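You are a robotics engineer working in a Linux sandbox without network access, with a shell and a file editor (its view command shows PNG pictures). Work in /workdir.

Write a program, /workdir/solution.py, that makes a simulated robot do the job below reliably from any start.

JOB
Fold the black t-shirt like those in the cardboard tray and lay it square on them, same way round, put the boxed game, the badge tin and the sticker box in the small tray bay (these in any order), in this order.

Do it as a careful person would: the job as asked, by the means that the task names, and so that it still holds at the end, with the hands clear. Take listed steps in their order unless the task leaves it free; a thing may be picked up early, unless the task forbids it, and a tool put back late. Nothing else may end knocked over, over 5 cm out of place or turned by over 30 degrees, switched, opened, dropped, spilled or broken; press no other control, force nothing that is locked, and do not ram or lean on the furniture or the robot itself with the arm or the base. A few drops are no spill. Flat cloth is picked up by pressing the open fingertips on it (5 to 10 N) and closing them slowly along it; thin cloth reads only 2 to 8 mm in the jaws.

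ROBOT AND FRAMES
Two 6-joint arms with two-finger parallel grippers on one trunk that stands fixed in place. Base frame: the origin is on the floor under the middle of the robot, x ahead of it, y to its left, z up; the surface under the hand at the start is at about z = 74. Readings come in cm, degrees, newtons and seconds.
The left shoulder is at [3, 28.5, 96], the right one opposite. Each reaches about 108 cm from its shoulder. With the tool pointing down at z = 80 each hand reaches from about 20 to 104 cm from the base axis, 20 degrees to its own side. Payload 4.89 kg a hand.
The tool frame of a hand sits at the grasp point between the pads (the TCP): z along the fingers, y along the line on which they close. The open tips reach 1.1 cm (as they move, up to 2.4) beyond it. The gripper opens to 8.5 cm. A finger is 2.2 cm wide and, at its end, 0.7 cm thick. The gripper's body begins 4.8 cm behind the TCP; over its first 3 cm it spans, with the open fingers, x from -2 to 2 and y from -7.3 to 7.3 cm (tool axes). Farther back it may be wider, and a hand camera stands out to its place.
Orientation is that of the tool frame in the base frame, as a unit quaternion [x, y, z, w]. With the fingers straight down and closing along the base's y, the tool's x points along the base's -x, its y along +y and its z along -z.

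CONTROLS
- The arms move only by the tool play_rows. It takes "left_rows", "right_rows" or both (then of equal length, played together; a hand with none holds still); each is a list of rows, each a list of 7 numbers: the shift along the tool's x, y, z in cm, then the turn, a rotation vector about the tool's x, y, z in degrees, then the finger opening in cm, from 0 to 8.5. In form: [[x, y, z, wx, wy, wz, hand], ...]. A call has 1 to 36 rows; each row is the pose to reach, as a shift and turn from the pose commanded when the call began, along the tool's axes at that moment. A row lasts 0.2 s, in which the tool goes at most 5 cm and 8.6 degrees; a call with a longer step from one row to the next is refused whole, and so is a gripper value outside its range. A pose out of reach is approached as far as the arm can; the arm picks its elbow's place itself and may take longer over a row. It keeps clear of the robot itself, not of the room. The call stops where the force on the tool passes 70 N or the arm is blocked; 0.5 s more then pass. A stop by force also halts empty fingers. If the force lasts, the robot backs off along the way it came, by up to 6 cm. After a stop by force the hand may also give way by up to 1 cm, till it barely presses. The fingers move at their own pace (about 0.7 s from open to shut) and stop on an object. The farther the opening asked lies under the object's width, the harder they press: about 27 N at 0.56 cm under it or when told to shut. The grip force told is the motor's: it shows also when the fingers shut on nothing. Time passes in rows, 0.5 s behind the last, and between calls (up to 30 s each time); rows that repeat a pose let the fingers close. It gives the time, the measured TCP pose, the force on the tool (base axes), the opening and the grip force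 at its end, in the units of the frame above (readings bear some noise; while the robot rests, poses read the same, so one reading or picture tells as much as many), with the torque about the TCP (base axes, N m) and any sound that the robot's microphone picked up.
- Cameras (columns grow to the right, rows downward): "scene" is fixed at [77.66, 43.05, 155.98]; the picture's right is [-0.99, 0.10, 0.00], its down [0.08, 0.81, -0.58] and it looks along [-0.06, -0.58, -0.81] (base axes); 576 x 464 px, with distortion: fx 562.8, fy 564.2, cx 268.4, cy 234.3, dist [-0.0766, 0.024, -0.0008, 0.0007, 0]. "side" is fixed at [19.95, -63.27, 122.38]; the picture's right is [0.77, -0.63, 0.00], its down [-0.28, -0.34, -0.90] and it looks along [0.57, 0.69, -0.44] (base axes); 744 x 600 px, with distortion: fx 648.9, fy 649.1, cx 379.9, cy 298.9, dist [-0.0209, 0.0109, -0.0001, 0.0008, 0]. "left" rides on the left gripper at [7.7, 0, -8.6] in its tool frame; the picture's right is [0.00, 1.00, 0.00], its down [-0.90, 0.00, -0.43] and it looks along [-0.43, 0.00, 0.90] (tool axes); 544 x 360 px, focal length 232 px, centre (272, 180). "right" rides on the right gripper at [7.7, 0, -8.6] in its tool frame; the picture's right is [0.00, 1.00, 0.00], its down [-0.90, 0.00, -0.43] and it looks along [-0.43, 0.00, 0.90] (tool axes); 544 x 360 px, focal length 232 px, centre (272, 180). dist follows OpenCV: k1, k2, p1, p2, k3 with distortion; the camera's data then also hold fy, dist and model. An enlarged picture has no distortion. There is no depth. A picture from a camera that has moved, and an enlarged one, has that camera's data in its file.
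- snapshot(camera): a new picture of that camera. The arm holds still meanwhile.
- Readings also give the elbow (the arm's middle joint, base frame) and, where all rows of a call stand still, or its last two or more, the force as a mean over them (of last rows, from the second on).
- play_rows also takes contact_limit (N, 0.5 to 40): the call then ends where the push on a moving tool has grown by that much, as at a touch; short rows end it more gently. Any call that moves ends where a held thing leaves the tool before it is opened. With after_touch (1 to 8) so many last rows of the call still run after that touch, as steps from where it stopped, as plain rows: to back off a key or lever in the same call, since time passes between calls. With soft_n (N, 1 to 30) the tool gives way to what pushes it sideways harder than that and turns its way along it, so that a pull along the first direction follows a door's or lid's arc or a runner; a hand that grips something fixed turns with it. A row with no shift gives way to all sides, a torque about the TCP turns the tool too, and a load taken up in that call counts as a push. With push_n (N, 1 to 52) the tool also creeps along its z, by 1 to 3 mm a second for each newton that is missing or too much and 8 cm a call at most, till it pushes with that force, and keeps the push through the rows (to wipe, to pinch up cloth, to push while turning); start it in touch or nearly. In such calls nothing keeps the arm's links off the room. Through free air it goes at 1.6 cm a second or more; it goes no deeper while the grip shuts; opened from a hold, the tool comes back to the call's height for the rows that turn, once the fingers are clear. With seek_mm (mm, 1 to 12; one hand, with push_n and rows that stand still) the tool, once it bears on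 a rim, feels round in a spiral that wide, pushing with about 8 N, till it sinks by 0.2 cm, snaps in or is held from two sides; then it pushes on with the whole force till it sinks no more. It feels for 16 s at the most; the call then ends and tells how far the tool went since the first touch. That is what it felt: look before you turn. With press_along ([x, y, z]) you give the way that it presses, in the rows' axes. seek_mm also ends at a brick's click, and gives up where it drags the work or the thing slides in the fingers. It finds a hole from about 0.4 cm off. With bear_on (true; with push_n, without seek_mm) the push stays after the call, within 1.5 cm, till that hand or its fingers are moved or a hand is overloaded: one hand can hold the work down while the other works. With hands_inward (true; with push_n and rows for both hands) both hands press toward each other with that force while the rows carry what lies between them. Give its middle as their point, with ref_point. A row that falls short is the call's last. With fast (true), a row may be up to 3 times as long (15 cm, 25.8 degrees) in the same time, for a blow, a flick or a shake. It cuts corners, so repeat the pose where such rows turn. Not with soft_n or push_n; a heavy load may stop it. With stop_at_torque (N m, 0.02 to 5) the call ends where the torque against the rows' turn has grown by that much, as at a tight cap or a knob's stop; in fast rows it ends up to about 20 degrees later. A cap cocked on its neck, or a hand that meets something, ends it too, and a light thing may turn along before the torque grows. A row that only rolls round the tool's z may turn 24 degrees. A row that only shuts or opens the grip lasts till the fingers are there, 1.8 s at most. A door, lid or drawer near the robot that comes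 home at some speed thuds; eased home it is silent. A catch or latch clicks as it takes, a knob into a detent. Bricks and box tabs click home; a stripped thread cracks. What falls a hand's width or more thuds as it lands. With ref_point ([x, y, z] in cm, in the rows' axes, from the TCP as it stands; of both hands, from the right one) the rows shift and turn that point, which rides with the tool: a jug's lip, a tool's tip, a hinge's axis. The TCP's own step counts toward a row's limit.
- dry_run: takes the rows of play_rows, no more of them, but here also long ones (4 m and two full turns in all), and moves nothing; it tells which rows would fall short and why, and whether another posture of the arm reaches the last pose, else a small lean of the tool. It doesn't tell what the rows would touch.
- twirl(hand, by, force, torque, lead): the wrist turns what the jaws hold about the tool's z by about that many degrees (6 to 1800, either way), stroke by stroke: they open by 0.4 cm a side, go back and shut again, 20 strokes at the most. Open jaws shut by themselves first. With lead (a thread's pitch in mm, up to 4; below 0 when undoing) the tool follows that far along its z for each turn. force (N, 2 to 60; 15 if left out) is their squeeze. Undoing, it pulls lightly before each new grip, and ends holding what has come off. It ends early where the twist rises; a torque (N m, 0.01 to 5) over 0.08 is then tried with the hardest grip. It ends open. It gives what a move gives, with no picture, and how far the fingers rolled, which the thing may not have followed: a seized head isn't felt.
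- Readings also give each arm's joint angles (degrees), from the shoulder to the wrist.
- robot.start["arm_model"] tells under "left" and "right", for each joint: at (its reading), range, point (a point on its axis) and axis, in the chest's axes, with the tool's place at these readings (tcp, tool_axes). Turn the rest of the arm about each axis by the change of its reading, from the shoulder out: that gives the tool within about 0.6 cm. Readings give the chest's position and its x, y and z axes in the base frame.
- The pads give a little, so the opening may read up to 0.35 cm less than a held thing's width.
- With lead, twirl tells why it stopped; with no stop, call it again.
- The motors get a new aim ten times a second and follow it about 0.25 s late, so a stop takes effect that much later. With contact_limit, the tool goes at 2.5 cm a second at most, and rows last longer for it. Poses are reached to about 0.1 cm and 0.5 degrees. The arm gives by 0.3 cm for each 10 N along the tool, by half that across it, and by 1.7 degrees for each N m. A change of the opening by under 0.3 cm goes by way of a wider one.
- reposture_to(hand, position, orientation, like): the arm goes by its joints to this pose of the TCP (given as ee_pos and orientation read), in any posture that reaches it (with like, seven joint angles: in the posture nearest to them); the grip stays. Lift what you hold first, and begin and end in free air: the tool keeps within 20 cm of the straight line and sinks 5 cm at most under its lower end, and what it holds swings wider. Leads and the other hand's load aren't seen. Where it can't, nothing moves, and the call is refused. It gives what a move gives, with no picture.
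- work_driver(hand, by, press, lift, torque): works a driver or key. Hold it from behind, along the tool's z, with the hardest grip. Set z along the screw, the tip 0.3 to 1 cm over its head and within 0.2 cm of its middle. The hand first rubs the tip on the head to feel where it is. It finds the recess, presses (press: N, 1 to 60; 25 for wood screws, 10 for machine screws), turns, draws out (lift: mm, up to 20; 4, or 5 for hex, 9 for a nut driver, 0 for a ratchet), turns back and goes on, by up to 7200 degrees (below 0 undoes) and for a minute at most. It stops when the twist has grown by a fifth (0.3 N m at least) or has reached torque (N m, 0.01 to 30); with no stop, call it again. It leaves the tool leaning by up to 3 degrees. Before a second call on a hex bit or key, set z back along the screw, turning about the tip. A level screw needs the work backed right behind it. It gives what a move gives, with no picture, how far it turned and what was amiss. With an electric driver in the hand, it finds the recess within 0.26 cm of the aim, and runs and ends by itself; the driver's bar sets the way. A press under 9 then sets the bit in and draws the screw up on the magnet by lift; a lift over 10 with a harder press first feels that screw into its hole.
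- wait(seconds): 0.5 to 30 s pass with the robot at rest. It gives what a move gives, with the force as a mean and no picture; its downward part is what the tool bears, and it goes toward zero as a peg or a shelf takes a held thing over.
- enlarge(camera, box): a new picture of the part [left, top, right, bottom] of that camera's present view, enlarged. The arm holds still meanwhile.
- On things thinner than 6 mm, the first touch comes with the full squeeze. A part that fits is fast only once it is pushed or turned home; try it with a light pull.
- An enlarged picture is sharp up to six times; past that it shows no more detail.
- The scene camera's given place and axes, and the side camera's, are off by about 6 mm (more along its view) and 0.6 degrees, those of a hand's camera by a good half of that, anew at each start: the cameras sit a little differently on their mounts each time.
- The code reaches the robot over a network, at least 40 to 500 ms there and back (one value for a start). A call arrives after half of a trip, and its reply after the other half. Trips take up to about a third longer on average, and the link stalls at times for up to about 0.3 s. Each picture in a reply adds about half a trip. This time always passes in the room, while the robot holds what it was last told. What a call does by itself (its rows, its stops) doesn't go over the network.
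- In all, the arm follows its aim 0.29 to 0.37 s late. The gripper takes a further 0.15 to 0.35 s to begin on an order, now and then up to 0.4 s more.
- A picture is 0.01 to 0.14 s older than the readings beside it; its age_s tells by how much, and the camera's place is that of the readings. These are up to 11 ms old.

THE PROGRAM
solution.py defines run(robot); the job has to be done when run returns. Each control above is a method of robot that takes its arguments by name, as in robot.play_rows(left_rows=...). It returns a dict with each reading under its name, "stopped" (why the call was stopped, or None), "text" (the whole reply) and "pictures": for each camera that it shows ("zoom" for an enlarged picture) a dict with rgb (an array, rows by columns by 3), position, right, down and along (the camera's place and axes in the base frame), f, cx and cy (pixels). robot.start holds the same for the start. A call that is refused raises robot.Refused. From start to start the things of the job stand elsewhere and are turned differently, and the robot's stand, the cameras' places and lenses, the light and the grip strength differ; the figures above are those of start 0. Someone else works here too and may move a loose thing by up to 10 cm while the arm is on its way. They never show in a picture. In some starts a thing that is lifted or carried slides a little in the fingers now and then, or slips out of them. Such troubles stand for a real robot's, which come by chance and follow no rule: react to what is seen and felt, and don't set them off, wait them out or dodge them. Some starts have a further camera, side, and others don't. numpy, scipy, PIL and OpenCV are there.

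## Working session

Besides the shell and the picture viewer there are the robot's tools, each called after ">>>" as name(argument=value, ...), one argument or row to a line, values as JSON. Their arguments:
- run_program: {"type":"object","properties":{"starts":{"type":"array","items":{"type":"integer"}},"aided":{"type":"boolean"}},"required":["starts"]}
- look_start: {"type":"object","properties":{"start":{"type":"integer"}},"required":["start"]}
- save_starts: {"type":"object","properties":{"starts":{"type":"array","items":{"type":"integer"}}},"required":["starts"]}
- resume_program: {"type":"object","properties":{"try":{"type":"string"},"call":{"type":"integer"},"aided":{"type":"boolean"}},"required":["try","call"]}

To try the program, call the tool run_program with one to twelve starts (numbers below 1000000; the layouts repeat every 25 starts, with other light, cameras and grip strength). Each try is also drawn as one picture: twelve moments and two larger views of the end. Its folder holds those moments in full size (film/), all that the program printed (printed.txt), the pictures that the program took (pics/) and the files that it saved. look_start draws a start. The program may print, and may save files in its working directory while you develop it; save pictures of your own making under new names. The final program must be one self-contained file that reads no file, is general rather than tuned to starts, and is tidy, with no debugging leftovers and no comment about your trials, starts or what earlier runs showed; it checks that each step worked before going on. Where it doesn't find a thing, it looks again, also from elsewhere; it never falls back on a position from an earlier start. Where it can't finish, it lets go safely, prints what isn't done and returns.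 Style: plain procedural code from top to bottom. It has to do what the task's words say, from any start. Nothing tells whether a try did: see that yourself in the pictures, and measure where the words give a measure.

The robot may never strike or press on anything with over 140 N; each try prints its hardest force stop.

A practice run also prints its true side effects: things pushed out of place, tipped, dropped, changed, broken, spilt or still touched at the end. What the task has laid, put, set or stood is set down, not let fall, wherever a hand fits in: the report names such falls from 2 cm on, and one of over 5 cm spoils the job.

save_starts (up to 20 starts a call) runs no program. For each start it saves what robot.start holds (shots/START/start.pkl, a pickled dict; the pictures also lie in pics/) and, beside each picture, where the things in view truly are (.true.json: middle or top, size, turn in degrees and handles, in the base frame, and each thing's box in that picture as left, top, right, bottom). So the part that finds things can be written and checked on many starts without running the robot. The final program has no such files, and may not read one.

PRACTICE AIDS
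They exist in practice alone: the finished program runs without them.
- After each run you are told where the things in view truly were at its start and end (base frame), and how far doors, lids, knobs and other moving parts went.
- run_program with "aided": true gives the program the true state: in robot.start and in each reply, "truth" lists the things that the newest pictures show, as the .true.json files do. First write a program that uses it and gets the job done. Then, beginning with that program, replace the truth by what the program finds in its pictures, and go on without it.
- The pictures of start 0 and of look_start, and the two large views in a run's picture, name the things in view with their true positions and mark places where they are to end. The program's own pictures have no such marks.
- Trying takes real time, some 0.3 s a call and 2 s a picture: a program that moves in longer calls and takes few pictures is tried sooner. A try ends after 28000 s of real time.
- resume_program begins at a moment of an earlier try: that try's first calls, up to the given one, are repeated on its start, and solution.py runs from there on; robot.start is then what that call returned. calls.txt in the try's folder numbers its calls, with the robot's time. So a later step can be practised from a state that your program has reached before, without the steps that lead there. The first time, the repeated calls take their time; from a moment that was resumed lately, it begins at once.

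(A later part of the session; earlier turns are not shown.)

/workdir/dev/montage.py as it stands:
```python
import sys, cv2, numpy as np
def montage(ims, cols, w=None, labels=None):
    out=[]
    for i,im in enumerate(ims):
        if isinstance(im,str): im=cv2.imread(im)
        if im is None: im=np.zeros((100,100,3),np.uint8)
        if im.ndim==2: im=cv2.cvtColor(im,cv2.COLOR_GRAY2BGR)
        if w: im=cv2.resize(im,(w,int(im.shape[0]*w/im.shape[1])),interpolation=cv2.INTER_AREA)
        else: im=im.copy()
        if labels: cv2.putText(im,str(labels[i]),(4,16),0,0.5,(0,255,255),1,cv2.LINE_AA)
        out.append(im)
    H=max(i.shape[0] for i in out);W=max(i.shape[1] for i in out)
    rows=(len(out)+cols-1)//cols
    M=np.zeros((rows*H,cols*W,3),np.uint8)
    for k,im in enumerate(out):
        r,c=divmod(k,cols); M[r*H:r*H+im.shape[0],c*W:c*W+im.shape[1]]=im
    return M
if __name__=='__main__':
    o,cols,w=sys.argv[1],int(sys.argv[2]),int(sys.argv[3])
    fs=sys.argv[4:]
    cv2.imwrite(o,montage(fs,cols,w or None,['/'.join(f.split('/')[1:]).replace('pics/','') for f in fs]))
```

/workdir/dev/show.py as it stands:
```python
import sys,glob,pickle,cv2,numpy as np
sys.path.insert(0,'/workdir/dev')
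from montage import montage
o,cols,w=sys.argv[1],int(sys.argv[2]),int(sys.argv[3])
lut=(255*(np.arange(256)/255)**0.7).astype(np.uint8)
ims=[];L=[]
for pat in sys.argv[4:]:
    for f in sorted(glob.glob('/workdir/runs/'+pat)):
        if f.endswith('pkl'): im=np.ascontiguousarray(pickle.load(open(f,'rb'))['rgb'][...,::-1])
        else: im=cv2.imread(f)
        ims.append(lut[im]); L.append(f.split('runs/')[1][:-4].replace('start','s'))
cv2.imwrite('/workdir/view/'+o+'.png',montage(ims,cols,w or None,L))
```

View /workdir/view/s23.png

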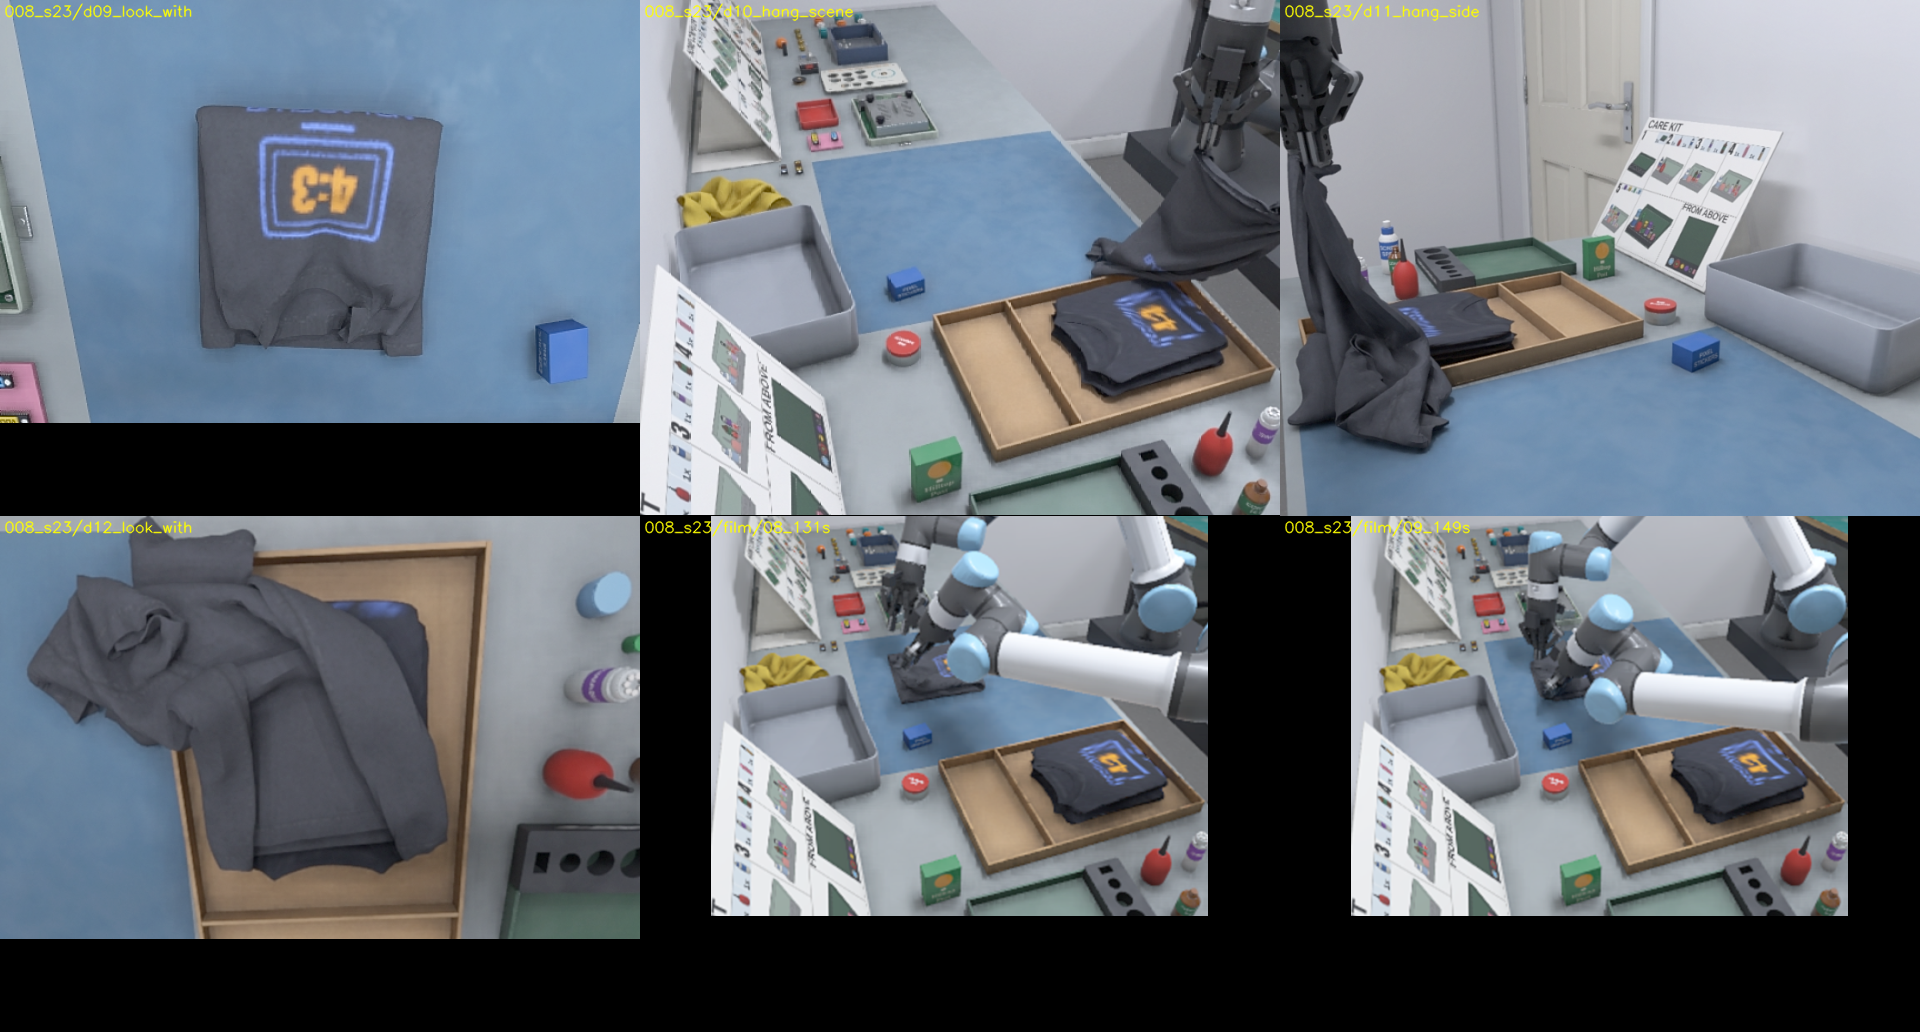

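```bash
cd /workdir && sed -n 8,49p runs/008_start0/log.txt | sed 's/real=[0-9]* //; s/F\[[^]]*\] //g' | grep -v go_to | cut -c1-230; echo; sed -n '/TROUBLE/,$p' runs/008_start4/log.txt | sed 's/real=[0-9]* //' | grep -v "^PIC" | cut -c1-300 | head -60
```

```text
PIC 3 look_with
   TRUE [[40.9, -31.1, 74.1], [48.1, -30.1, 74.1], [53.7, -40.4, 74.1], [43.3, -22.9, 74.1]] [57.2, -32.7, 74.5] 0.2 85.1
hem ([40.9, -34.0, 53.4], 1.77) ([43.9, -36.0, 234.3], 2.19)
spread {'left': array([ 41.79220397, -23.02373972]), 'right': array([ 52.95779603, -40.97626028])} [53.2, -20.5] 121.88
[pinch] t=11.0 n=5 l:[41.9, -23.5, 1.2] e0.5 w3.99 g0.1 r:[53.1, -41.2, 1.1] e0.2 w4.07 g0.1 
[pinch] t=16.4 n=10 l:[41.9, -23.5, 0.4] e0.7 w0.46 g27.2 r:[53.3, -41.1, 0.2] e0.6 w0.23 g26.9 
[carry] t=20.2 n=14 l:[39.4, -20.6, 39.7] e0.4 w0.44 g26.3 r:[67.5, -20.6, 39.5] e0.5 w0.23 g26.6 
[spread_out] t=24.7 n=17 l:[31.5, -20.4, 39.6] e0.2 w0.44 g26.8 r:[76.1, -20.5, 40.0] e0.1 w0.23 g26.8 stopped in row 17 (right hand): the force on the tool changed by as much as was asked; the commanded pose now lies on the row's
[carry] t=29.2 n=17 l:[33.4, -51.4, 1.4] e0.2 w0.44 g27.1 r:[73.0, -51.5, 1.5] e0.1 w0.23 g26.6 
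[let_go] t=31.6 n=5 l:[33.5, -51.2, 9.0] e0.2 w2.57 g0.0 r:[72.9, -51.2, 9.0] e0.3 w2.53 g0.1 
PIC 4 look_with
   TRUE [[31.6, -27.3, 74.7], [62.6, -21.6, 74.8], [74.3, -49.5, 74.3], [33.4, -51.1, 74.2]] [52.2, -38.0, 74.6] 0.63 77.5
hem ([46.2, -24.9, -79.9], 0.33) ([49.9, -51.8, 97.2], 0.57) ([64.5, -37.1, 190.8], 1.06)
lettering 26.69 22.96 2.32
flat [44.83, -53.7, 87.3] 28.85 0.64 0.0 915.81 1.09
lay {'left': array([ 32.24635503, -27.57531865]), 'right': array([ 60.20231646, -22.57289721])} [26.5, -38.5] -100.15
[pinch] t=40.5 n=4 l:[32.6, -27.9, 1.1] e0.4 w3.99 g0.0 r:[60.4, -22.8, 1.1] e0.3 w4.03 g0.1 
[pinch] t=45.1 n=10 l:[32.6, -28.0, 0.2] e0.7 w0.31 g26.4 r:[60.5, -22.8, 0.2] e0.6 w0.22 g26.7 
VAR 0 0.25
[carry] t=50.7 n=24 l:[26.3, -24.2, 47.8] e0.4 w0.31 g26.7 r:[26.7, -52.6, 47.8] e0.4 w0.22 g26.8 
[carry] t=56.6 n=20 l:[69.4, -23.9, 0.8] e0.2 w0.31 g26.1 r:[69.2, -52.9, 1.0] e0.1 w0.22 g27.3 
[let_go] t=59.0 n=5 l:[70.3, -23.9, 8.4] e0.0 w2.98 g0.1 r:[70.2, -53.0, 8.4] e0.2 w3.04 g0.1 
PIC 5 look_with
   TRUE [[74.0, -32.8, 75.6], [72.7, -53.7, 74.2], [43.9, -59.4, 74.1], [41.7, -21.2, 74.3]] [34.9, -44.1, 74.2] 0.78 79.3
hem ([57.2, -58.8, 108.8], 1.18) ([57.2, -58.8, 108.7], 1.18) ([57.2, -58.7, 109.2], 1.17)
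spread {'left': array([ 40.80234165, -23.06891396]), 'right': array([ 70.44765835, -53.18108604])} [53.2, -20.5] 134.55
[pinch] t=68.2 n=5 l:[40.8, -23.0, 1.2] e0.2 w4.02 g0.0 r:[70.5, -53.1, 0.9] e0.2 w4.03 g0.1 
[pinch] t=77.0 n=10 l:[40.9, -23.0, 0.3] e0.7 w0.6 g6.5 r:[70.6, -53.1, 0.2] e0.5 w0.46 g26.7 
[pinch] t=79.5 n=4 l:[40.8, -22.9, 0.3] e0.2 w0.6 g3.3 
[carry] t=83.0 n=13 l:[39.3, -20.6, 39.9] e0.2 w0.6 g2.7 r:[67.0, -20.7, 39.7] e0.4 w0.46 g26.8 
[spread_out] t=87.3 n=18 l:[31.5, -20.5, 39.9] e0.2 w0.6 g3.0 r:[76.2, -20.3, 40.1] e0.2 w0.46 g26.5 
[carry] t=91.7 n=17 l:[33.5, -51.3, 1.3] e0.3 w0.6 g3.0 r:[73.0, -51.4, 1.6] e0.1 w0.46 g26.6 
[let_go] t=94.1 n=5 l:[33.4, -51.2, 8.9] e0.2 w2.46 g0.2 r:[72.9, -51.4, 9.1] e0.1 w2.53 g0.0 
PIC 6 look_with
   TRUE [[57.2, -26.9, 75.2], [75.4, -51.5, 74.5], [63.6, -22.3, 74.5], [32.8, -51.8, 74.2]] [39.9, -33.5, 74.2] 0.54 77.2
hem ([63.2, -34.3, 216.7], 1.2) ([67.4, -36.0, 201.2], 1.08) ([46.8, -29.3, -59.2], 1.4)

TROUBLE the shoulders could not be picked up
[go_to] t=202.0 n=4 r:[54.3, -26.1, 36.2] e0.2 F[-0.1, -0.1, 0.0] w8.54 g0.0 
[go_to] t=204.1 n=4 l:[57.9, 20.3, 51.6] e0.3 F[-0.9, 0.1, 0.5] w8.47 g0.1 
tray [59.9, 20.17, 2.72] 0.09 TRUE [59.4, 19.9, 75.4] -87.0
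[go_to] t=206.6 n=4 l:[79.1, 21.6, 35.7] e0.2 F[0.4, -0.3, -0.1] w8.47 g0.1 
boxed game (0.09, [87.8, 2.9, 88.0], 7.4) (0.46, [88.3, 2.4, 94.7], 5.6) (0.75, [89.2, 1.5, 22.9], 2.4) TRUE [87.3, 2.8, 77.7] -90.0
sticker box (0.08, [78.2, -1.2, 158.1], 3.0) (0.22, [78.1, -1.1, 161.0], 3.6) (0.47, [77.9, -0.5, 69.4], 5.2) TRUE [77.9, -1.4, 75.5] -21.0
badge tin (0.05, [86.8, 30.0, 7.3], 2.7) TRUE [86.3, 29.7, 75.3] 148.0
plan boxed game (np.float64(4.97078139774044), ('left', np.float64(267.9978606094233), 10, 2.4, array([75.23403534, 13.38864463]), np.float64(-87.28422491231288)))
[go_to] t=210.7 n=7 l:[87.6, 2.5, 11.6] e0.5 F[-0.6, -0.4, -0.2] w8.47 g0.0 
boxed game (0.1, [87.6, 2.4, 88.5], 7.4) (0.24, [87.5, 1.5, 88.3], 5.6) (0.91, [87.4, 0.1, 174.8], 2.4) TRUE [87.3, 2.8, 77.7] -90.0
[put_in_bay] t=214.3 n=2 l:[87.6, 3.0, 8.3] e0.1 F[1.2, 0.4, 0.2] w4.59 g0.9 
[put_in_bay] t=217.0 n=8 l:[87.6, 2.6, 4.7] e0.2 F[0.9, -0.3, -0.2] w4.59 g0.0 
[put_in_bay] t=223.8 n=3 l:[87.7, 2.5, 4.5] e0.1 F[-0.3, 0.9, 2.9] w2.64 g23.3 
[carry] t=227.1 n=11 l:[75.3, 13.6, 9.0] e0.3 F[0.3, -0.3, -3.9] w2.64 g22.8 
[carry] t=228.3 n=1 l:[75.1, 13.4, 7.9] e0.1 F[0.4, -1.3, -3.6] w2.64 g22.8 
[set_down] t=229.9 n=25 l:[75.2, 13.3, 7.4] e6.8 F[1.0, -0.9, -0.5] w2.64 g22.3 stopped in row 4 (left hand): the force on the tool changed by as much as was asked; the commanded pose now lies on the row's line, as far along as the tool got
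[let_go] t=232.4 n=5 l:[75.2, 13.3, 15.2] e0.1 F[-1.1, -0.6, -0.1] w4.51 g0.1 
[go_to] t=234.9 n=7 l:[79.1, 21.3, 35.5] e0.2 F[-0.1, 0.1, 0.9] w8.47 g0.1 
boxed game (0.12, [75.0, 13.6, 91.1], 7.4) (0.48, [75.2, 13.4, 93.7], 5.6) (0.93, [75.6, 12.9, 184.2], 2.4) TRUE [74.4, 13.6, 78.1] -86.0
sticker box (0.66, [76.4, 0.0, 168.4], 5.2) (0.71, [76.6, -0.7, 93.5], 3.0) (0.78, [76.5, -0.5, 87.7], 3.6) TRUE [77.9, -1.4, 75.5] -21.0
badge tin (0.05, [86.8, 30.0, 22.7], 2.7) TRUE [86.3, 29.7, 75.3] 148.0
[go_to] t=238.2 n=4 l:[78.3, 39.6, 35.8] e0.3 F[1.1, -0.6, -0.8] w8.47 g0.1 
sticker box TRUE [77.9, -1.4, 75.5] -21.0
[go_to] t=241.1 n=6 l:[79.5, 3.6, 35.7] e0.4 F[0.5, -0.6, 0.2] w8.47 g0.1 
sticker box (0.62, [76.4, -0.6, 0.0], 5.2) (0.67, [76.7, -0.7, 86.9], 3.0) (0.7, [76.6, -0.7, 86.2], 3.6) TRUE [77.9, -1.4, 75.5] -21.0
[go_to] t=243.8 n=4 l:[73.0, 29.1, 35.8] e0.4 F[0.4, -0.3, -0.2] w8.47 g0.0 
sticker box TRUE [77.9, -1.4, 75.5] -21.0
[go_to] t=246.2 n=4 l:[85.3, 13.6, 35.7] e0.1 F[0.3, -0.9, -0.5] w8.47 g0.1 
sticker box (0.73, [76.4, -0.3, 179.7], 5.2) (0.83, [76.4, -0.8, 94.4], 3.0) (0.86, [76.4, -0.6, 94.6], 3.6) TRUE [77.9, -1.4, 75.5] -21.0
plan boxed game (np.float64(1.9668484117738583), ('left', np.float64(271.06406632575977), 0, 2.4, array([75.23403534, 13.38864463]), np.float64(-87.28422491231288)))
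[go_to] t=249.4 n=7 l:[75.0, 13.4, 11.0] e0.4 F[-1.1, -0.1, -0.2] w8.47 g0.0 
boxed game (0.06, [74.6, 13.0, 93.3], 7.4) (0.24, [74.6, 12.2, 93.1], 5.6) (0.87, [74.6, 11.0, 183.9], 2.4) TRUE [74.4, 13.6, 78.1] -86.0
[put_in_bay] t=252.3 n=2 l:[74.7, 13.2, 8.4] e0.2 F[1.3, -0.6, 0.1] w4.61 g0.1 
[put_in_bay] t=254.5 n=8 l:[74.6, 13.0, 6.4] e1.6 F[0.4, 0.4, -0.3] w4.61 g0.1 stopped in row 7 (left hand): the force on the tool changed by as much as was asked; the commanded pose now lies on the row's line, as far along as the tool got
[let_go] t=256.6 n=5 l:[74.6, 12.9, 14.0] e0.1 F[0.5, 0.4, 1.0] w4.61 g0.1 
[go_to] t=259.0 n=7 l:[78.8, 21.3, 35.5] e0.3 F[0.0, 0.5, -0.5] w8.47 g0.1 
boxed game (0.15, [74.2, 13.5, 90.1], 7.4) (0.46, [74.4, 13.3, 92.3], 5.6) (0.96, [74.8, 12.8, 182.7], 2.4) TRUE [73.8, 13.5, 78.2] -86.0
sticker box (0.74, [76.1, 0.1, 172.0], 5.2) (0.78, [76.3, -0.6, 94.0], 3.0) (0.84, [76.3, -0.4, 92.0], 3.6) TRUE [77.9, -1.4, 75.5] -22.0
badge tin (0.04, [86.8, 30.0, 82.9], 2.7) TRUE [86.3, 29.7, 75.3] 148.0
[go_to] t=262.3 n=4 l:[78.1, 39.4, 35.5] e0.2 F[-0.4, -0.5, 0.4] w8.47 g0.0 
sticker box TRUE [77.9, -1.4, 75.5] -22.0
[go_to] t=265.9 n=6 l:[80.1, 3.7, 36.2] e0.6 F[-0.7, 0.1, 0.5] w8.47 g0.0 
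sticker box TRUE [77.9, -1.4, 75.5] -22.0
[go_to] t=268.5 n=4 l:[72.7, 29.3, 35.7] e0.2 F[0.8, -0.7, 0.0] w8.47 g0.0 
sticker box TRUE [77.9, -1.4, 75.5] -22.0
[go_to] t=270.9 n=4 l:[85.4, 13.5, 35.6] e0.2 F[0.6, -0.8, -0.4] w8.47 g0.1 
sticker box TRUE [77.9, -1.4, 75.5] -22.0
plan badge tin (np.float64(12.714491790382814), ('left', 20, 0, 4.9, array([74.87867431, 20.88022113]), np.float64(-87.28422491231288)))
[go_to] t=274.8 n=5 l:[87.1, 29.8, 10.0] e0.3 F[0.7, -0.8, 0.6] w8.47 g0.1 
badge tin (0.04, [86.6, 30.0, 132.4], 2.7) TRUE [86.3, 29.7, 75.3] 148.0
[put_in_bay] t=277.6 n=3 l:[87.2, 29.7, 5.4] e1.6 F[2.0, 2.0, 29.9] w7.67 g10.8 
[put_in_bay] t=279.0 n=8 l:[87.3, 29.7, 5.3] e3.8 F[-2.2, -1.4, 4.4] w7.28 g2.3 stopped in row 3 (left hand): the force on the tool changed by as much as was asked; the commanded pose now lies on the row's line, as far along as the tool got
[let_go] t=281.1 n=5 l:[87.3, 29.8, 12.5] e0.3 F[-0.2, 0.9, 1.4] w7.16 g0.0 
[go_to] t=284.0 n=4 l:[79.1, 21.5, 35.9] e0.2 F[-0.4, -0.5, 0.6] w8.52 g0.2 
boxed game (0.11, [74.5, 13.6, 92.0], 7.4) (0.48, [74.7, 13.3, 94.3], 5.6) (0.95, [75.1, 12.8, 184.9], 2.4) TRUE [74.0, 13.5, 78.1] -85.0
sticker box (0.71, [76.2, 0.0, 170.1], 5.2) (0.76, [76.4, -0.7, 95.3], 3.0) (0.83, [76.3, -0.5, 93.5], 3.6) TRUE [77.9, -1.4, 75.5] -22.0
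badge tin (0.05, [86.8, 30.0, 7.6], 2.7) TRUE [86.3, 29.7, 75.3] 148.0
[go_to] t=286.3 n=3 l:[78.1, 39.1, 35.5] e0.3 F[0.5, 0.5, 0.8] w8.52 g0.0 
sticker box TRUE [77.9, -1.4, 75.5] -22.0
```

```bash
cd /workdir && python3 dev/show.py s0 4 480 '008_start0/d0[3-6]*pkl' '008_start18/d0[3-4]*pkl' '008_start4/d14*pkl' '008_start4/film/11*'
```

```text
(no output)
```

View /workdir/view/s0.png

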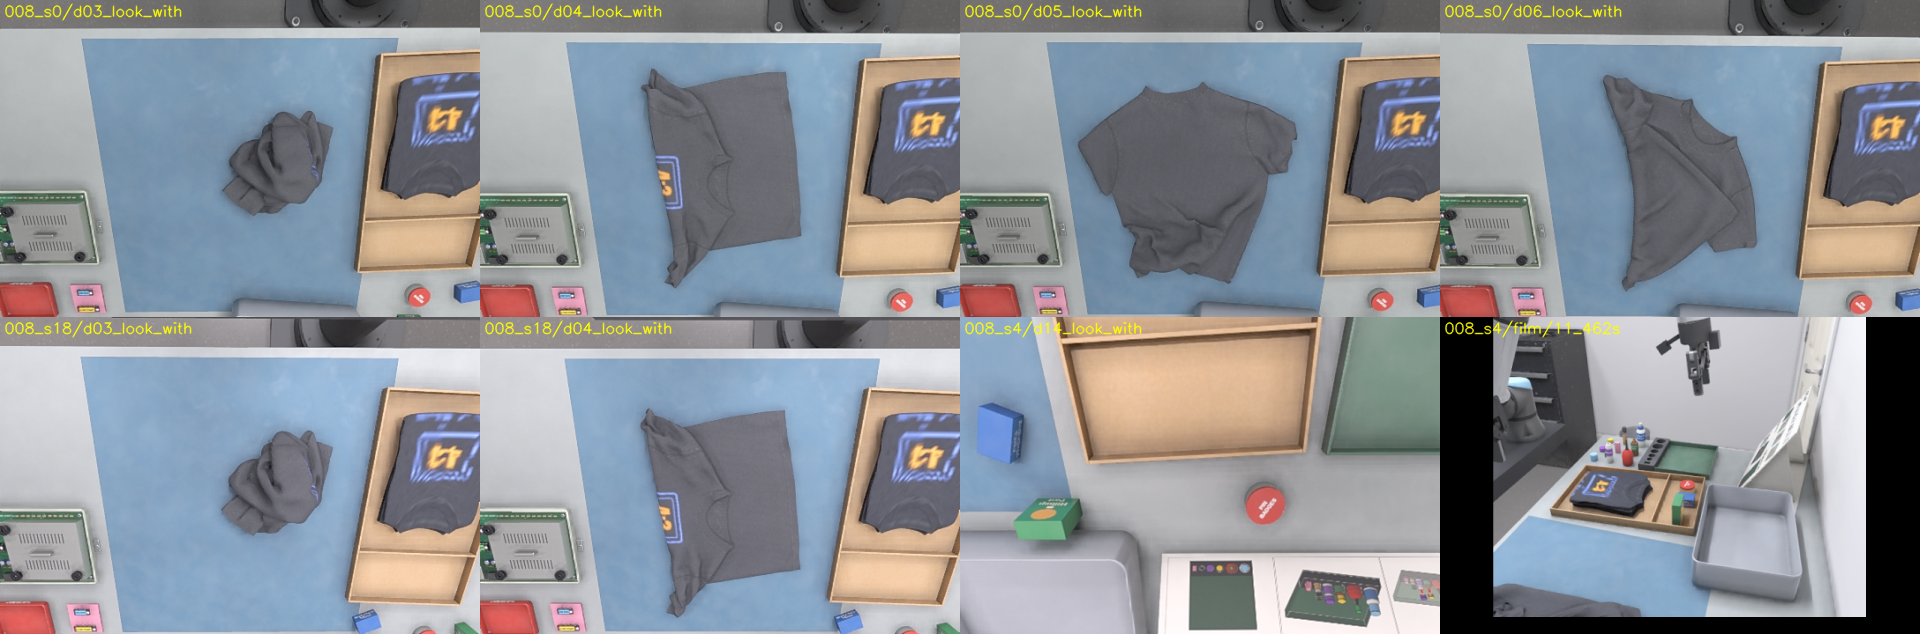

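```bash
cd /workdir && sed -n '/t=284.0/,$p' runs/008_start4/log.txt | sed 's/real=[0-9]* //; s/np.float64//g' | grep -E "plan|put_in_bay|carry|set_down|stopped" | cut -c1-190 | head -50; ls runs/008_start4 | grep -E "put_in|room" | tr '\n' ' '; ls runs/008_start0/film runs/008_start4/film | tr '\n' ' '
```

```text
plan badge tin ((15.40555469399669), ('left', 80, 0, 4.9, array([74.87867431, 20.88022113]), (-87.28422491231288)))
PIC 37 put_in_bay
[put_in_bay] t=300.1 n=3 l:[86.3, 30.0, 3.8] e0.1 F[-1.4, 1.0, 2.8] w7.15 g0.0 
[put_in_bay] t=301.6 n=5 l:[86.2, 30.0, 3.5] e2.0 F[-2.0, 0.8, 0.1] w7.15 g0.1 stopped in row 3 (left hand): the force on the tool changed by as much as was asked; the commanded pose now lie
plan boxed game ((3.2624424413371784), ('left', (362.29178128223214), 0, 5.6, array([75.23403534, 13.38864463]), (-87.28422491231288)))
PIC 44 put_in_bay
[put_in_bay] t=323.4 n=2 l:[74.7, 13.9, 8.5] e0.2 F[1.7, 0.1, -0.5] w7.83 g0.0 
[put_in_bay] t=325.8 n=7 l:[74.9, 13.9, 5.3] e0.2 F[0.7, -0.6, -0.1] w7.83 g0.1 
[put_in_bay] t=328.7 n=3 l:[74.9, 13.9, 4.7] e0.1 F[0.4, 1.0, 2.3] w5.47 g22.7 
[carry] t=333.4 n=18 l:[75.2, 13.3, 9.0] e0.1 F[0.6, 0.1, -1.0] w5.47 g22.8 
[carry] t=334.7 n=1 l:[75.3, 13.5, 7.8] e0.1 F[-0.1, 0.3, 1.2] w5.47 g22.3 
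[set_down] t=336.1 n=25 l:[75.2, 13.4, 7.6] e7.0 F[-0.7, 0.1, 1.5] w5.47 g22.5 stopped in row 3 (left hand): the force on the tool changed by as much as was asked; the commanded pose now lie
plan sticker box ((6.965030233177534), ('left', (338.52125358961655), 0, 3.6, array([74.87867431, 20.88022113]), (-87.28422491231288)))
PIC 47 put_in_bay
[put_in_bay] t=346.4 n=3 l:[78.8, -1.1, 4.1] e0.2 F[0.1, 0.2, -0.5] w5.8 g0.0 
[put_in_bay] t=348.7 n=6 l:[78.8, -1.2, 1.5] e0.2 F[0.1, 1.3, -0.3] w5.8 g0.1 
[put_in_bay] t=351.1 n=3 l:[78.8, -1.2, 1.0] e0.0 F[0.2, 0.1, -0.7] w0.0 g16.6 
plan sticker box ((3.895671370114999), ('left', (422.74990848732205), 0, 5.2, array([74.87867431, 20.88022113]), (-87.28422491231288)))
PIC 50 put_in_bay
[put_in_bay] t=361.1 n=3 l:[71.7, -2.2, 4.0] e0.1 F[0.2, 0.1, 0.4] w7.4 g0.1 
[put_in_bay] t=363.1 n=5 l:[71.7, -2.3, 1.6] e0.1 F[0.5, -0.1, 0.7] w7.4 g0.2 
[put_in_bay] t=366.2 n=3 l:[71.7, -2.3, 1.1] e0.0 F[-0.1, 0.2, 0.1] w5.21 g22.7 
[carry] t=372.6 n=27 l:[74.9, 20.8, 10.8] e0.1 F[0.1, 0.4, -0.6] w5.21 g22.6 
[carry] t=374.2 n=3 l:[75.4, 20.9, 6.3] e2.1 F[-3.4, 0.4, 37.3] w5.21 g23.0 
[set_down] t=375.5 n=19 l:[75.5, 20.9, 6.1] e5.5 F[-0.1, 0.1, 0.1] w5.21 g22.9 stopped in row 2 (left hand): the force on the tool changed by as much as was asked; the commanded pose now lie
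plan boxed game ((1.831555096166786), ('left', (5.767444167242511), 0, 2.4, array([75.23403534, 13.38864463]), (92.71577508768712)))
PIC 53 put_in_bay
[put_in_bay] t=384.9 n=2 l:[75.5, 14.7, 8.3] e0.1 F[0.4, -0.6, 0.5] w4.59 g0.1 
[put_in_bay] t=387.3 n=7 l:[75.2, 14.9, 4.9] e0.3 F[-0.1, 0.6, 0.5] w4.59 g0.0 
[put_in_bay] t=389.6 n=3 l:[75.2, 14.9, 4.7] e0.0 F[-0.5, -0.7, 1.0] w2.39 g23.2 
[carry] t=394.0 n=17 l:[75.3, 13.4, 8.9] e0.2 F[0.3, 0.3, 0.2] w2.39 g22.4 
[carry] t=395.2 n=1 l:[75.2, 13.3, 7.9] e0.1 F[0.5, 0.2, -1.1] w2.39 g22.7 
[set_down] t=398.8 n=25 l:[75.2, 13.4, 4.7] e4.1 F[0.2, 0.2, 0.2] w2.39 g23.1 stopped in row 14 (left hand): the force on the tool changed by as much as was asked; the commanded pose now lie
plan sticker box ((11.859233658001356), ('left', (274.6982848981945), 0, 5.2, array([74.87867431, 20.88022113]), (-87.28422491231288)))
PIC 56 put_in_bay
[put_in_bay] t=409.1 n=3 l:[76.2, 20.4, 4.5] e0.5 F[-1.1, 1.0, 9.9] w7.49 g2.2 
[put_in_bay] t=410.5 n=6 l:[76.2, 20.4, 4.4] e2.9 F[-2.2, -0.3, 2.6] w7.39 g0.1 stopped in row 3 (left hand): the force on the tool changed by as much as was asked; the commanded pose now li
plan sticker box ((16.51180960372346), ('left', (275.146595263323), 0, 5.2, array([74.87867431, 20.88022113]), (-87.28422491231288)))
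PIC 59 put_in_bay
[put_in_bay] t=420.4 n=3 l:[76.0, 20.5, 4.3] e0.3 F[-2.2, 0.8, 6.5] w7.44 g1.2 
[put_in_bay] t=421.8 n=6 l:[75.9, 20.4, 4.2] e2.7 F[-0.5, -0.1, 1.6] w7.42 g0.0 stopped in row 2 (left hand): the force on the tool changed by as much as was asked; the commanded pose now li
plan badge tin ((18.357696842595328), ('left', 340, 0, 4.9, array([74.52331328, 28.37179764]), (92.71577508768712)))
PIC 62 put_in_bay
[put_in_bay] t=431.4 n=3 l:[86.7, 29.9, 3.6] e0.2 F[0.3, -0.8, -0.1] w7.1 g0.1 
[put_in_bay] t=433.5 n=5 l:[86.9, 29.9, 1.5] e0.1 F[-0.4, 0.4, -0.3] w7.1 g0.0 
[put_in_bay] t=436.6 n=3 l:[86.9, 29.9, 1.0] e0.0 F[-0.7, -0.6, -0.3] w4.79 g22.6 
[carry] t=441.6 n=20 l:[74.5, 28.5, 5.5] e0.2 F[0.3, -0.8, -1.3] w4.79 g22.5 
[carry] t=442.9 n=1 l:[74.4, 28.3, 4.2] e0.1 F[1.1, -0.4, -0.5] w4.79 g22.7 
[set_down] t=446.1 n=13 l:[74.6, 28.4, 1.4] e0.9 F[0.6, 0.6, 0.9] w4.79 g23.0 stopped in row 12 (left hand): the force on the tool changed by as much as was asked; the commanded pose now lie
plan sticker box ((23.31520221666444), ('left', (4.925593257452758), 0, 3.6, array([74.87867431, 20.88022113]), (-87.28422491231288)))
d15_room.png d16_put_in_bay.pkl d22_room.png d23_put_in_bay.pkl d29_room.png d30_put_in_bay.pkl d36_room.png d37_put_in_bay.pkl d43_room.png d44_put_in_bay.pkl d46_room.png d47_put_in_bay.pkl d49_room.png d50_put_in_bay.pkl d52_room.png d53_put_in_bay.pkl d55_room.png d56_put_in_bay.pkl d58_room.png d59_put_in_bay.pkl d61_room.png d62_put_in_bay.pkl d64_room.png d65_put_in_bay.pkl runs/008_start0/film: 00_0s.png 01_16s.png 02_39s.png 03_51s.png 04_62s.png 05_77s.png 06_98s.png 07_111s.png 08_125s.png 09_140s.png 10_167s.png 11_180s.png  runs/008_start4/film: 00_0s.png 01_29s.png 02_49s.png 03_78s.png 04_103s.png 05_134s.png 06_162s.png 07_204s.png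 08_259s.png 09_323s.png 10_380s.png 11_462s.png 
```

```bash
cd /workdir && python3 dev/show.py s4 4 480 '008_start4/d16*pkl' '008_start4/d17*pkl' '008_start4/d23*pkl' '008_start4/d30*pkl' '008_start4/d31*pkl' '008_start4/d37*pkl' '008_start4/d45*pkl' '008_start4/d47*pkl' '008_start4/film/08*' '008_start4/film/09*' '008_start0/film/03*' '008_start0/film/04*'
```

```text
(no output)
```

View /workdir/view/s4.png

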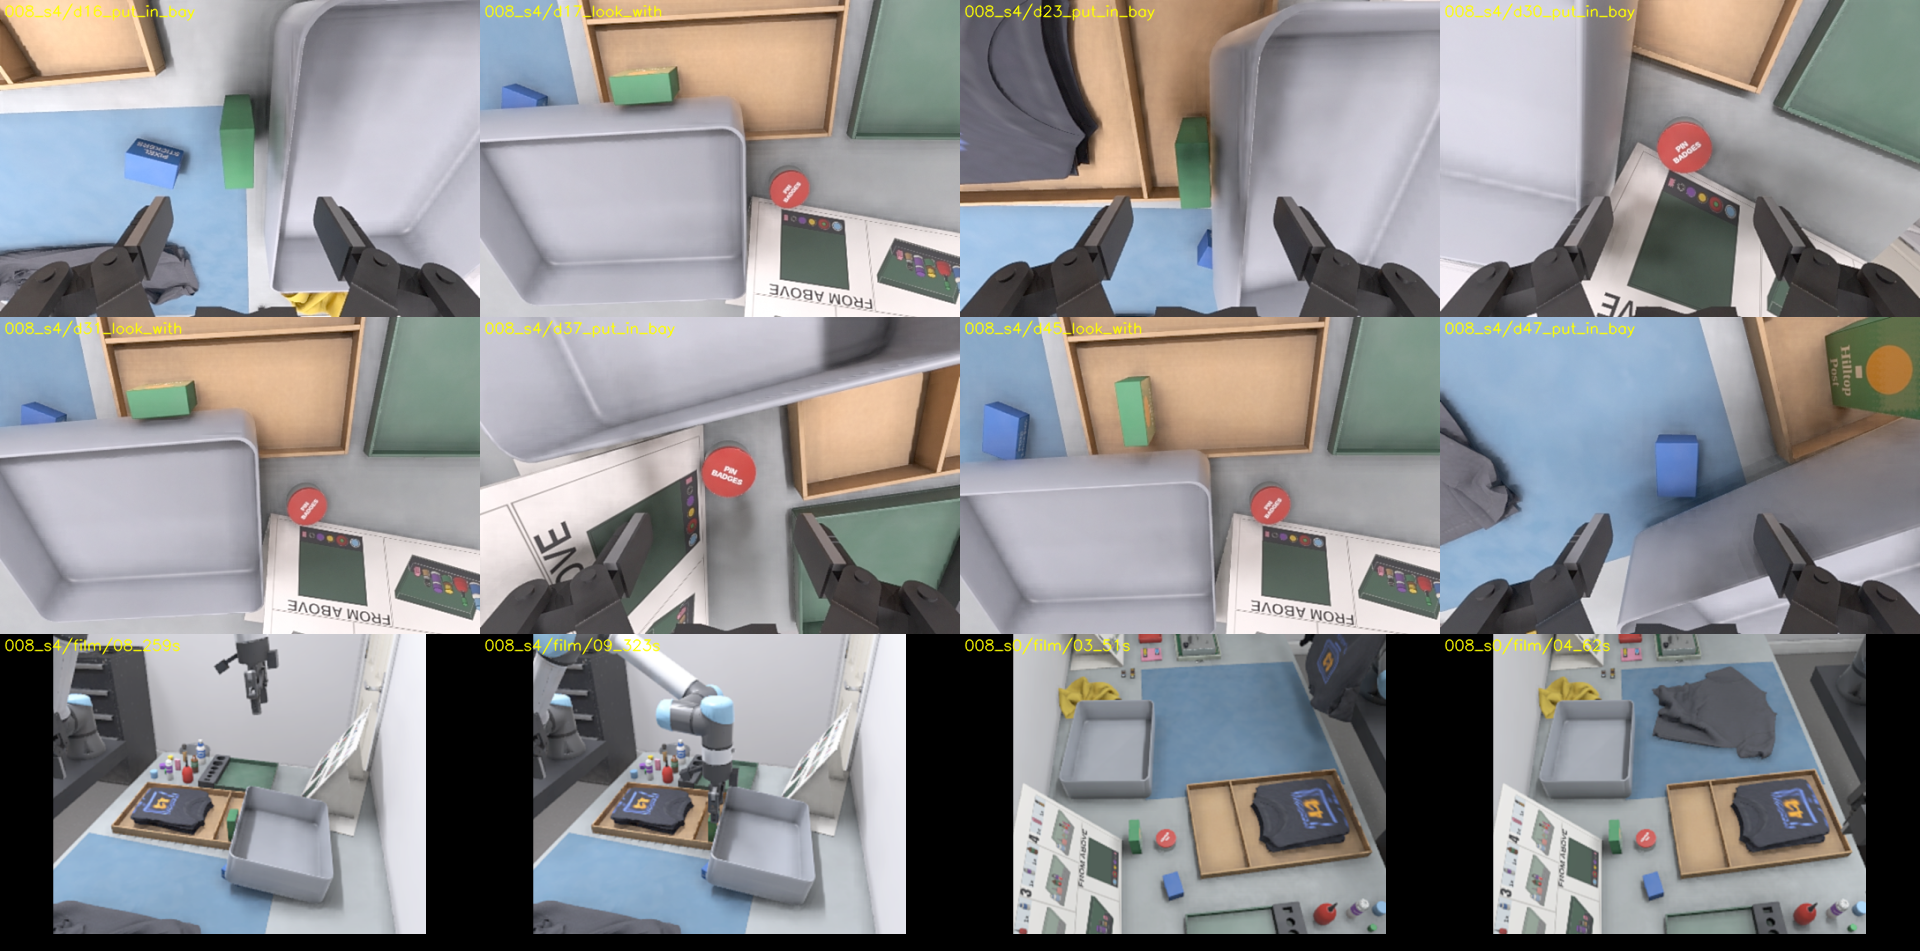

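```bash
cd /workdir && ls runs/008_start0/pics | head -20 | tr '\n' ' '; sed -n 14,26p runs/008_start0/calls.txt | cut -c1-200; grep -l dry_run runs/*/calls.txt | head; grep -h -A3 -i "dry" runs/00[1-5]*/printed.txt | head -20; for s in 8 4 16 7 12 14 15 23; do echo "== $s"; grep -E "^VAR|^flat|^fold|^edges" runs/008_start$s/log.txt | cut -c1-110; done
```

```text
000_left.json 000_left.png 000_right.json 000_right.png 000_scene.json 000_scene.png 000_side.json 000_side.png 002_zoom.json 002_zoom.png 004_zoom.json 004_zoom.png 007_zoom.json 007_zoom.png 019_zoom.json 019_zoom.png 032_zoom.json 032_zoom.png 047_zoom.json 047_zoom.png 14 35.3 s play_rows
15 35.4 s enlarge
16 38.9 s play_rows
17 40.5 s play_rows
18 45.1 s play_rows
19 50.7 s play_rows
20 56.6 s play_rows
21 59.0 s play_rows
22 62.4 s play_rows
23 62.5 s enlarge
24 65.5 s play_rows
25 68.2 s play_rows
26 77.0 s play_rows
== 8
flat [55.49, -46.54, 106.27] 28.98 0.76 0.0 921.69 2.54
VAR 0 -0.2
flat [23.32, -33.83, 0.15] 43.51 0.22 15.3 1376.12 0.96
VAR 3 12.5
fold -1 12.5 18.6 7.9
VAR 2 1.5
edges [8.3, 8.3, 8.3, 8.3, 8.5, 8.8, 8.6, 9.8, 12.1, 14.0]
fold -1 39.0 13.4 2.7
edges [8.3, 8.3, 8.3, 8.3, 8.5, 8.8, 8.8, 8.5, 7.8, 7.6]
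fold 1 12.5 20.3 9.6
edges [8.4, 8.4, 8.6, 8.6, 8.9, 8.8, 8.9, 9.3, 11.8, 13.3]
fold 1 39.0 13.3 2.6
edges [8.1, 8.4, 8.6, 8.6, 8.9, 9.1, 9.3, 9.6, 9.3, 9.3]
== 4
flat [61.33, -36.72, 112.24] 29.91 0.76 0.0 944.75 -4.02
VAR 0 -0.2
flat [33.97, -28.28, 1.44] 43.44 0.21 15.6 1384.31 1.51
VAR 3 12.5
fold -1 12.5 18.4 7.7
VAR 2 0.5
edges [9.4, 10.3, 9.8, 10.2, 10.3, 10.4, 10.5, 11.1, 12.2, 14.1]
fold -1 41.0 14.0 3.3
edges [9.4, 10.5, 9.8, 10.2, 10.3, 10.4, 10.5, 11.1, 11.0, 10.3]
fold 1 12.5 20.0 9.3
edges [7.8, 7.7, 7.8, 8.0, 8.1, 8.0, 8.4, 8.8, 10.4, 13.1]
fold 1 40.0 12.4 1.7
edges [7.8, 7.7, 7.8, 8.0, 8.1, 8.5, 8.7, 8.8, 8.7, 8.6]
== 16
flat [50.81, -43.58, 82.06] 29.35 0.9 0.0 953.44 21.52
VAR 0 0.25
flat [29.72, -31.03, -1.76] 44.07 0.16 15.5 1409.94 -0.5
VAR 3 10.0
fold -1 10.0 18.7 8.0
VAR 2 1.5
edges [9.2, 9.3, 9.2, 9.1, 8.9, 9.3, 9.7, 10.3, 10.7, 11.3]
fold 1 10.0 20.4 9.7
edges [8.5, 9.1, 9.0, 9.1, 9.2, 9.4, 9.7, 9.8, 10.2, 10.3]
== 7
VAR 0 0.25
VAR 1 1.5
flat [28.43, -43.95, 0.63] 43.01 0.2 15.1 1375.81 -0.78
VAR 3 12.5
fold -1 12.5 19.1 8.4
VAR 2 1.5
edges [8.7, 8.5, 8.8, 8.6, 8.6, 8.4, 8.4, 10.0, 12.5, 12.5]
fold -1 39.0 12.9 2.2
edges [8.9, 8.7, 8.8, 8.8, 8.6, 8.4, 8.2, 7.7, 8.0, 8.6]
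fold 1 12.5 22.9 12.2
edges [8.2, 8.4, 8.4, 8.1, 8.3, 8.5, 8.5, 8.9, 8.9, 9.1]
== 12
flat [49.07, -37.4, 87.01] 28.9 0.77 0.0 940.81 -8.11
VAR 0 -0.2
flat [33.71, -24.17, 0.44] 43.57 0.17 14.7 1319.31 0.77
VAR 3 10.0
fold -1 10.0 17.0 6.3
VAR 2 0.5
edges [9.7, 9.7, 9.7, 10.0, 10.3, 10.6, 11.6, 12.6, 13.4, 14.7]
fold -1 41.0 14.7 4.0
edges [9.7, 9.7, 9.8, 10.0, 10.6, 11.1, 10.9, 10.1, 10.2, 9.7]
fold 1 10.0 18.7 8.0
edges [8.2, 8.2, 8.4, 8.4, 8.8, 9.2, 9.5, 10.3, 12.3, 14.0]
fold 1 41.0 14.2 3.5
edges [8.2, 8.2, 8.4, 8.6, 8.8, 9.3, 9.8, 10.4, 10.2, 9.7]
== 14
VAR 0 -0.2
VAR 1 2.5
flat [26.6, -39.59, -2.38] 43.53 0.23 15.2 1369.94 -0.9
VAR 3 10.0
fold -1 10.0 20.1 9.4
VAR 2 1.5
edges [9.1, 8.9, 9.3, 9.6, 9.7, 10.0, 10.5, 10.9, 11.5, 11.8]
fold -1 42.0 12.0 1.3
edges [9.1, 9.2, 9.5, 9.8, 9.9, 10.2, 10.6, 10.9, 11.0, 10.6]
fold 1 10.0 21.0 10.3
edges [8.8, 8.7, 8.9, 8.9, 9.2, 9.4, 9.3, 9.3, 9.4, 9.6]
VAR 4 1.8
== 15
flat [54.99, -56.55, 104.49] 28.78 0.79 0.0 915.94 1.37
VAR 0 0.25
flat [22.6, -43.14, -0.17] 43.25 0.22 15.4 1383.12 -0.31
VAR 3 12.5
fold -1 12.5 21.3 10.6
VAR 2 1.5
edges [7.9, 8.4, 8.6, 8.4, 8.6, 8.6, 10.9, 12.8, 14.6, 11.0]
fold -1 38.0 14.5 3.8
edges [7.9, 8.4, 8.6, 8.4, 8.6, 8.6, 9.4, 9.1, 8.8, 8.8]
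fold 1 12.5 18.8 8.1
edges [8.6, 8.5, 8.8, 8.5, 8.8, 9.0, 9.0, 9.1, 11.0, 12.9]
fold 1 40.0 12.6 1.9
edges [8.5, 8.5, 8.8, 8.8, 9.0, 9.0, 9.3, 9.3, 9.1, 8.8]
VAR 4 1.8
== 23
VAR 0 0.25
VAR 1 1.5
flat [29.58, -46.41, -1.81] 43.46 0.13 14.9 1385.31 0.33
VAR 3 12.5
fold -1 12.5 19.8 9.1
VAR 2 1.5
edges [8.5, 8.7, 8.8, 8.9, 9.0, 9.2, 9.5, 9.4, 9.8, 10.1]
fold 1 12.5 22.4 11.7
edges [8.6, 8.7, 8.6, 8.5, 8.6, 8.8, 9.1, 9.2, 8.9, 9.0]
VAR 4 2.6
VAR 5 0.8
VAR 6 3.3
```

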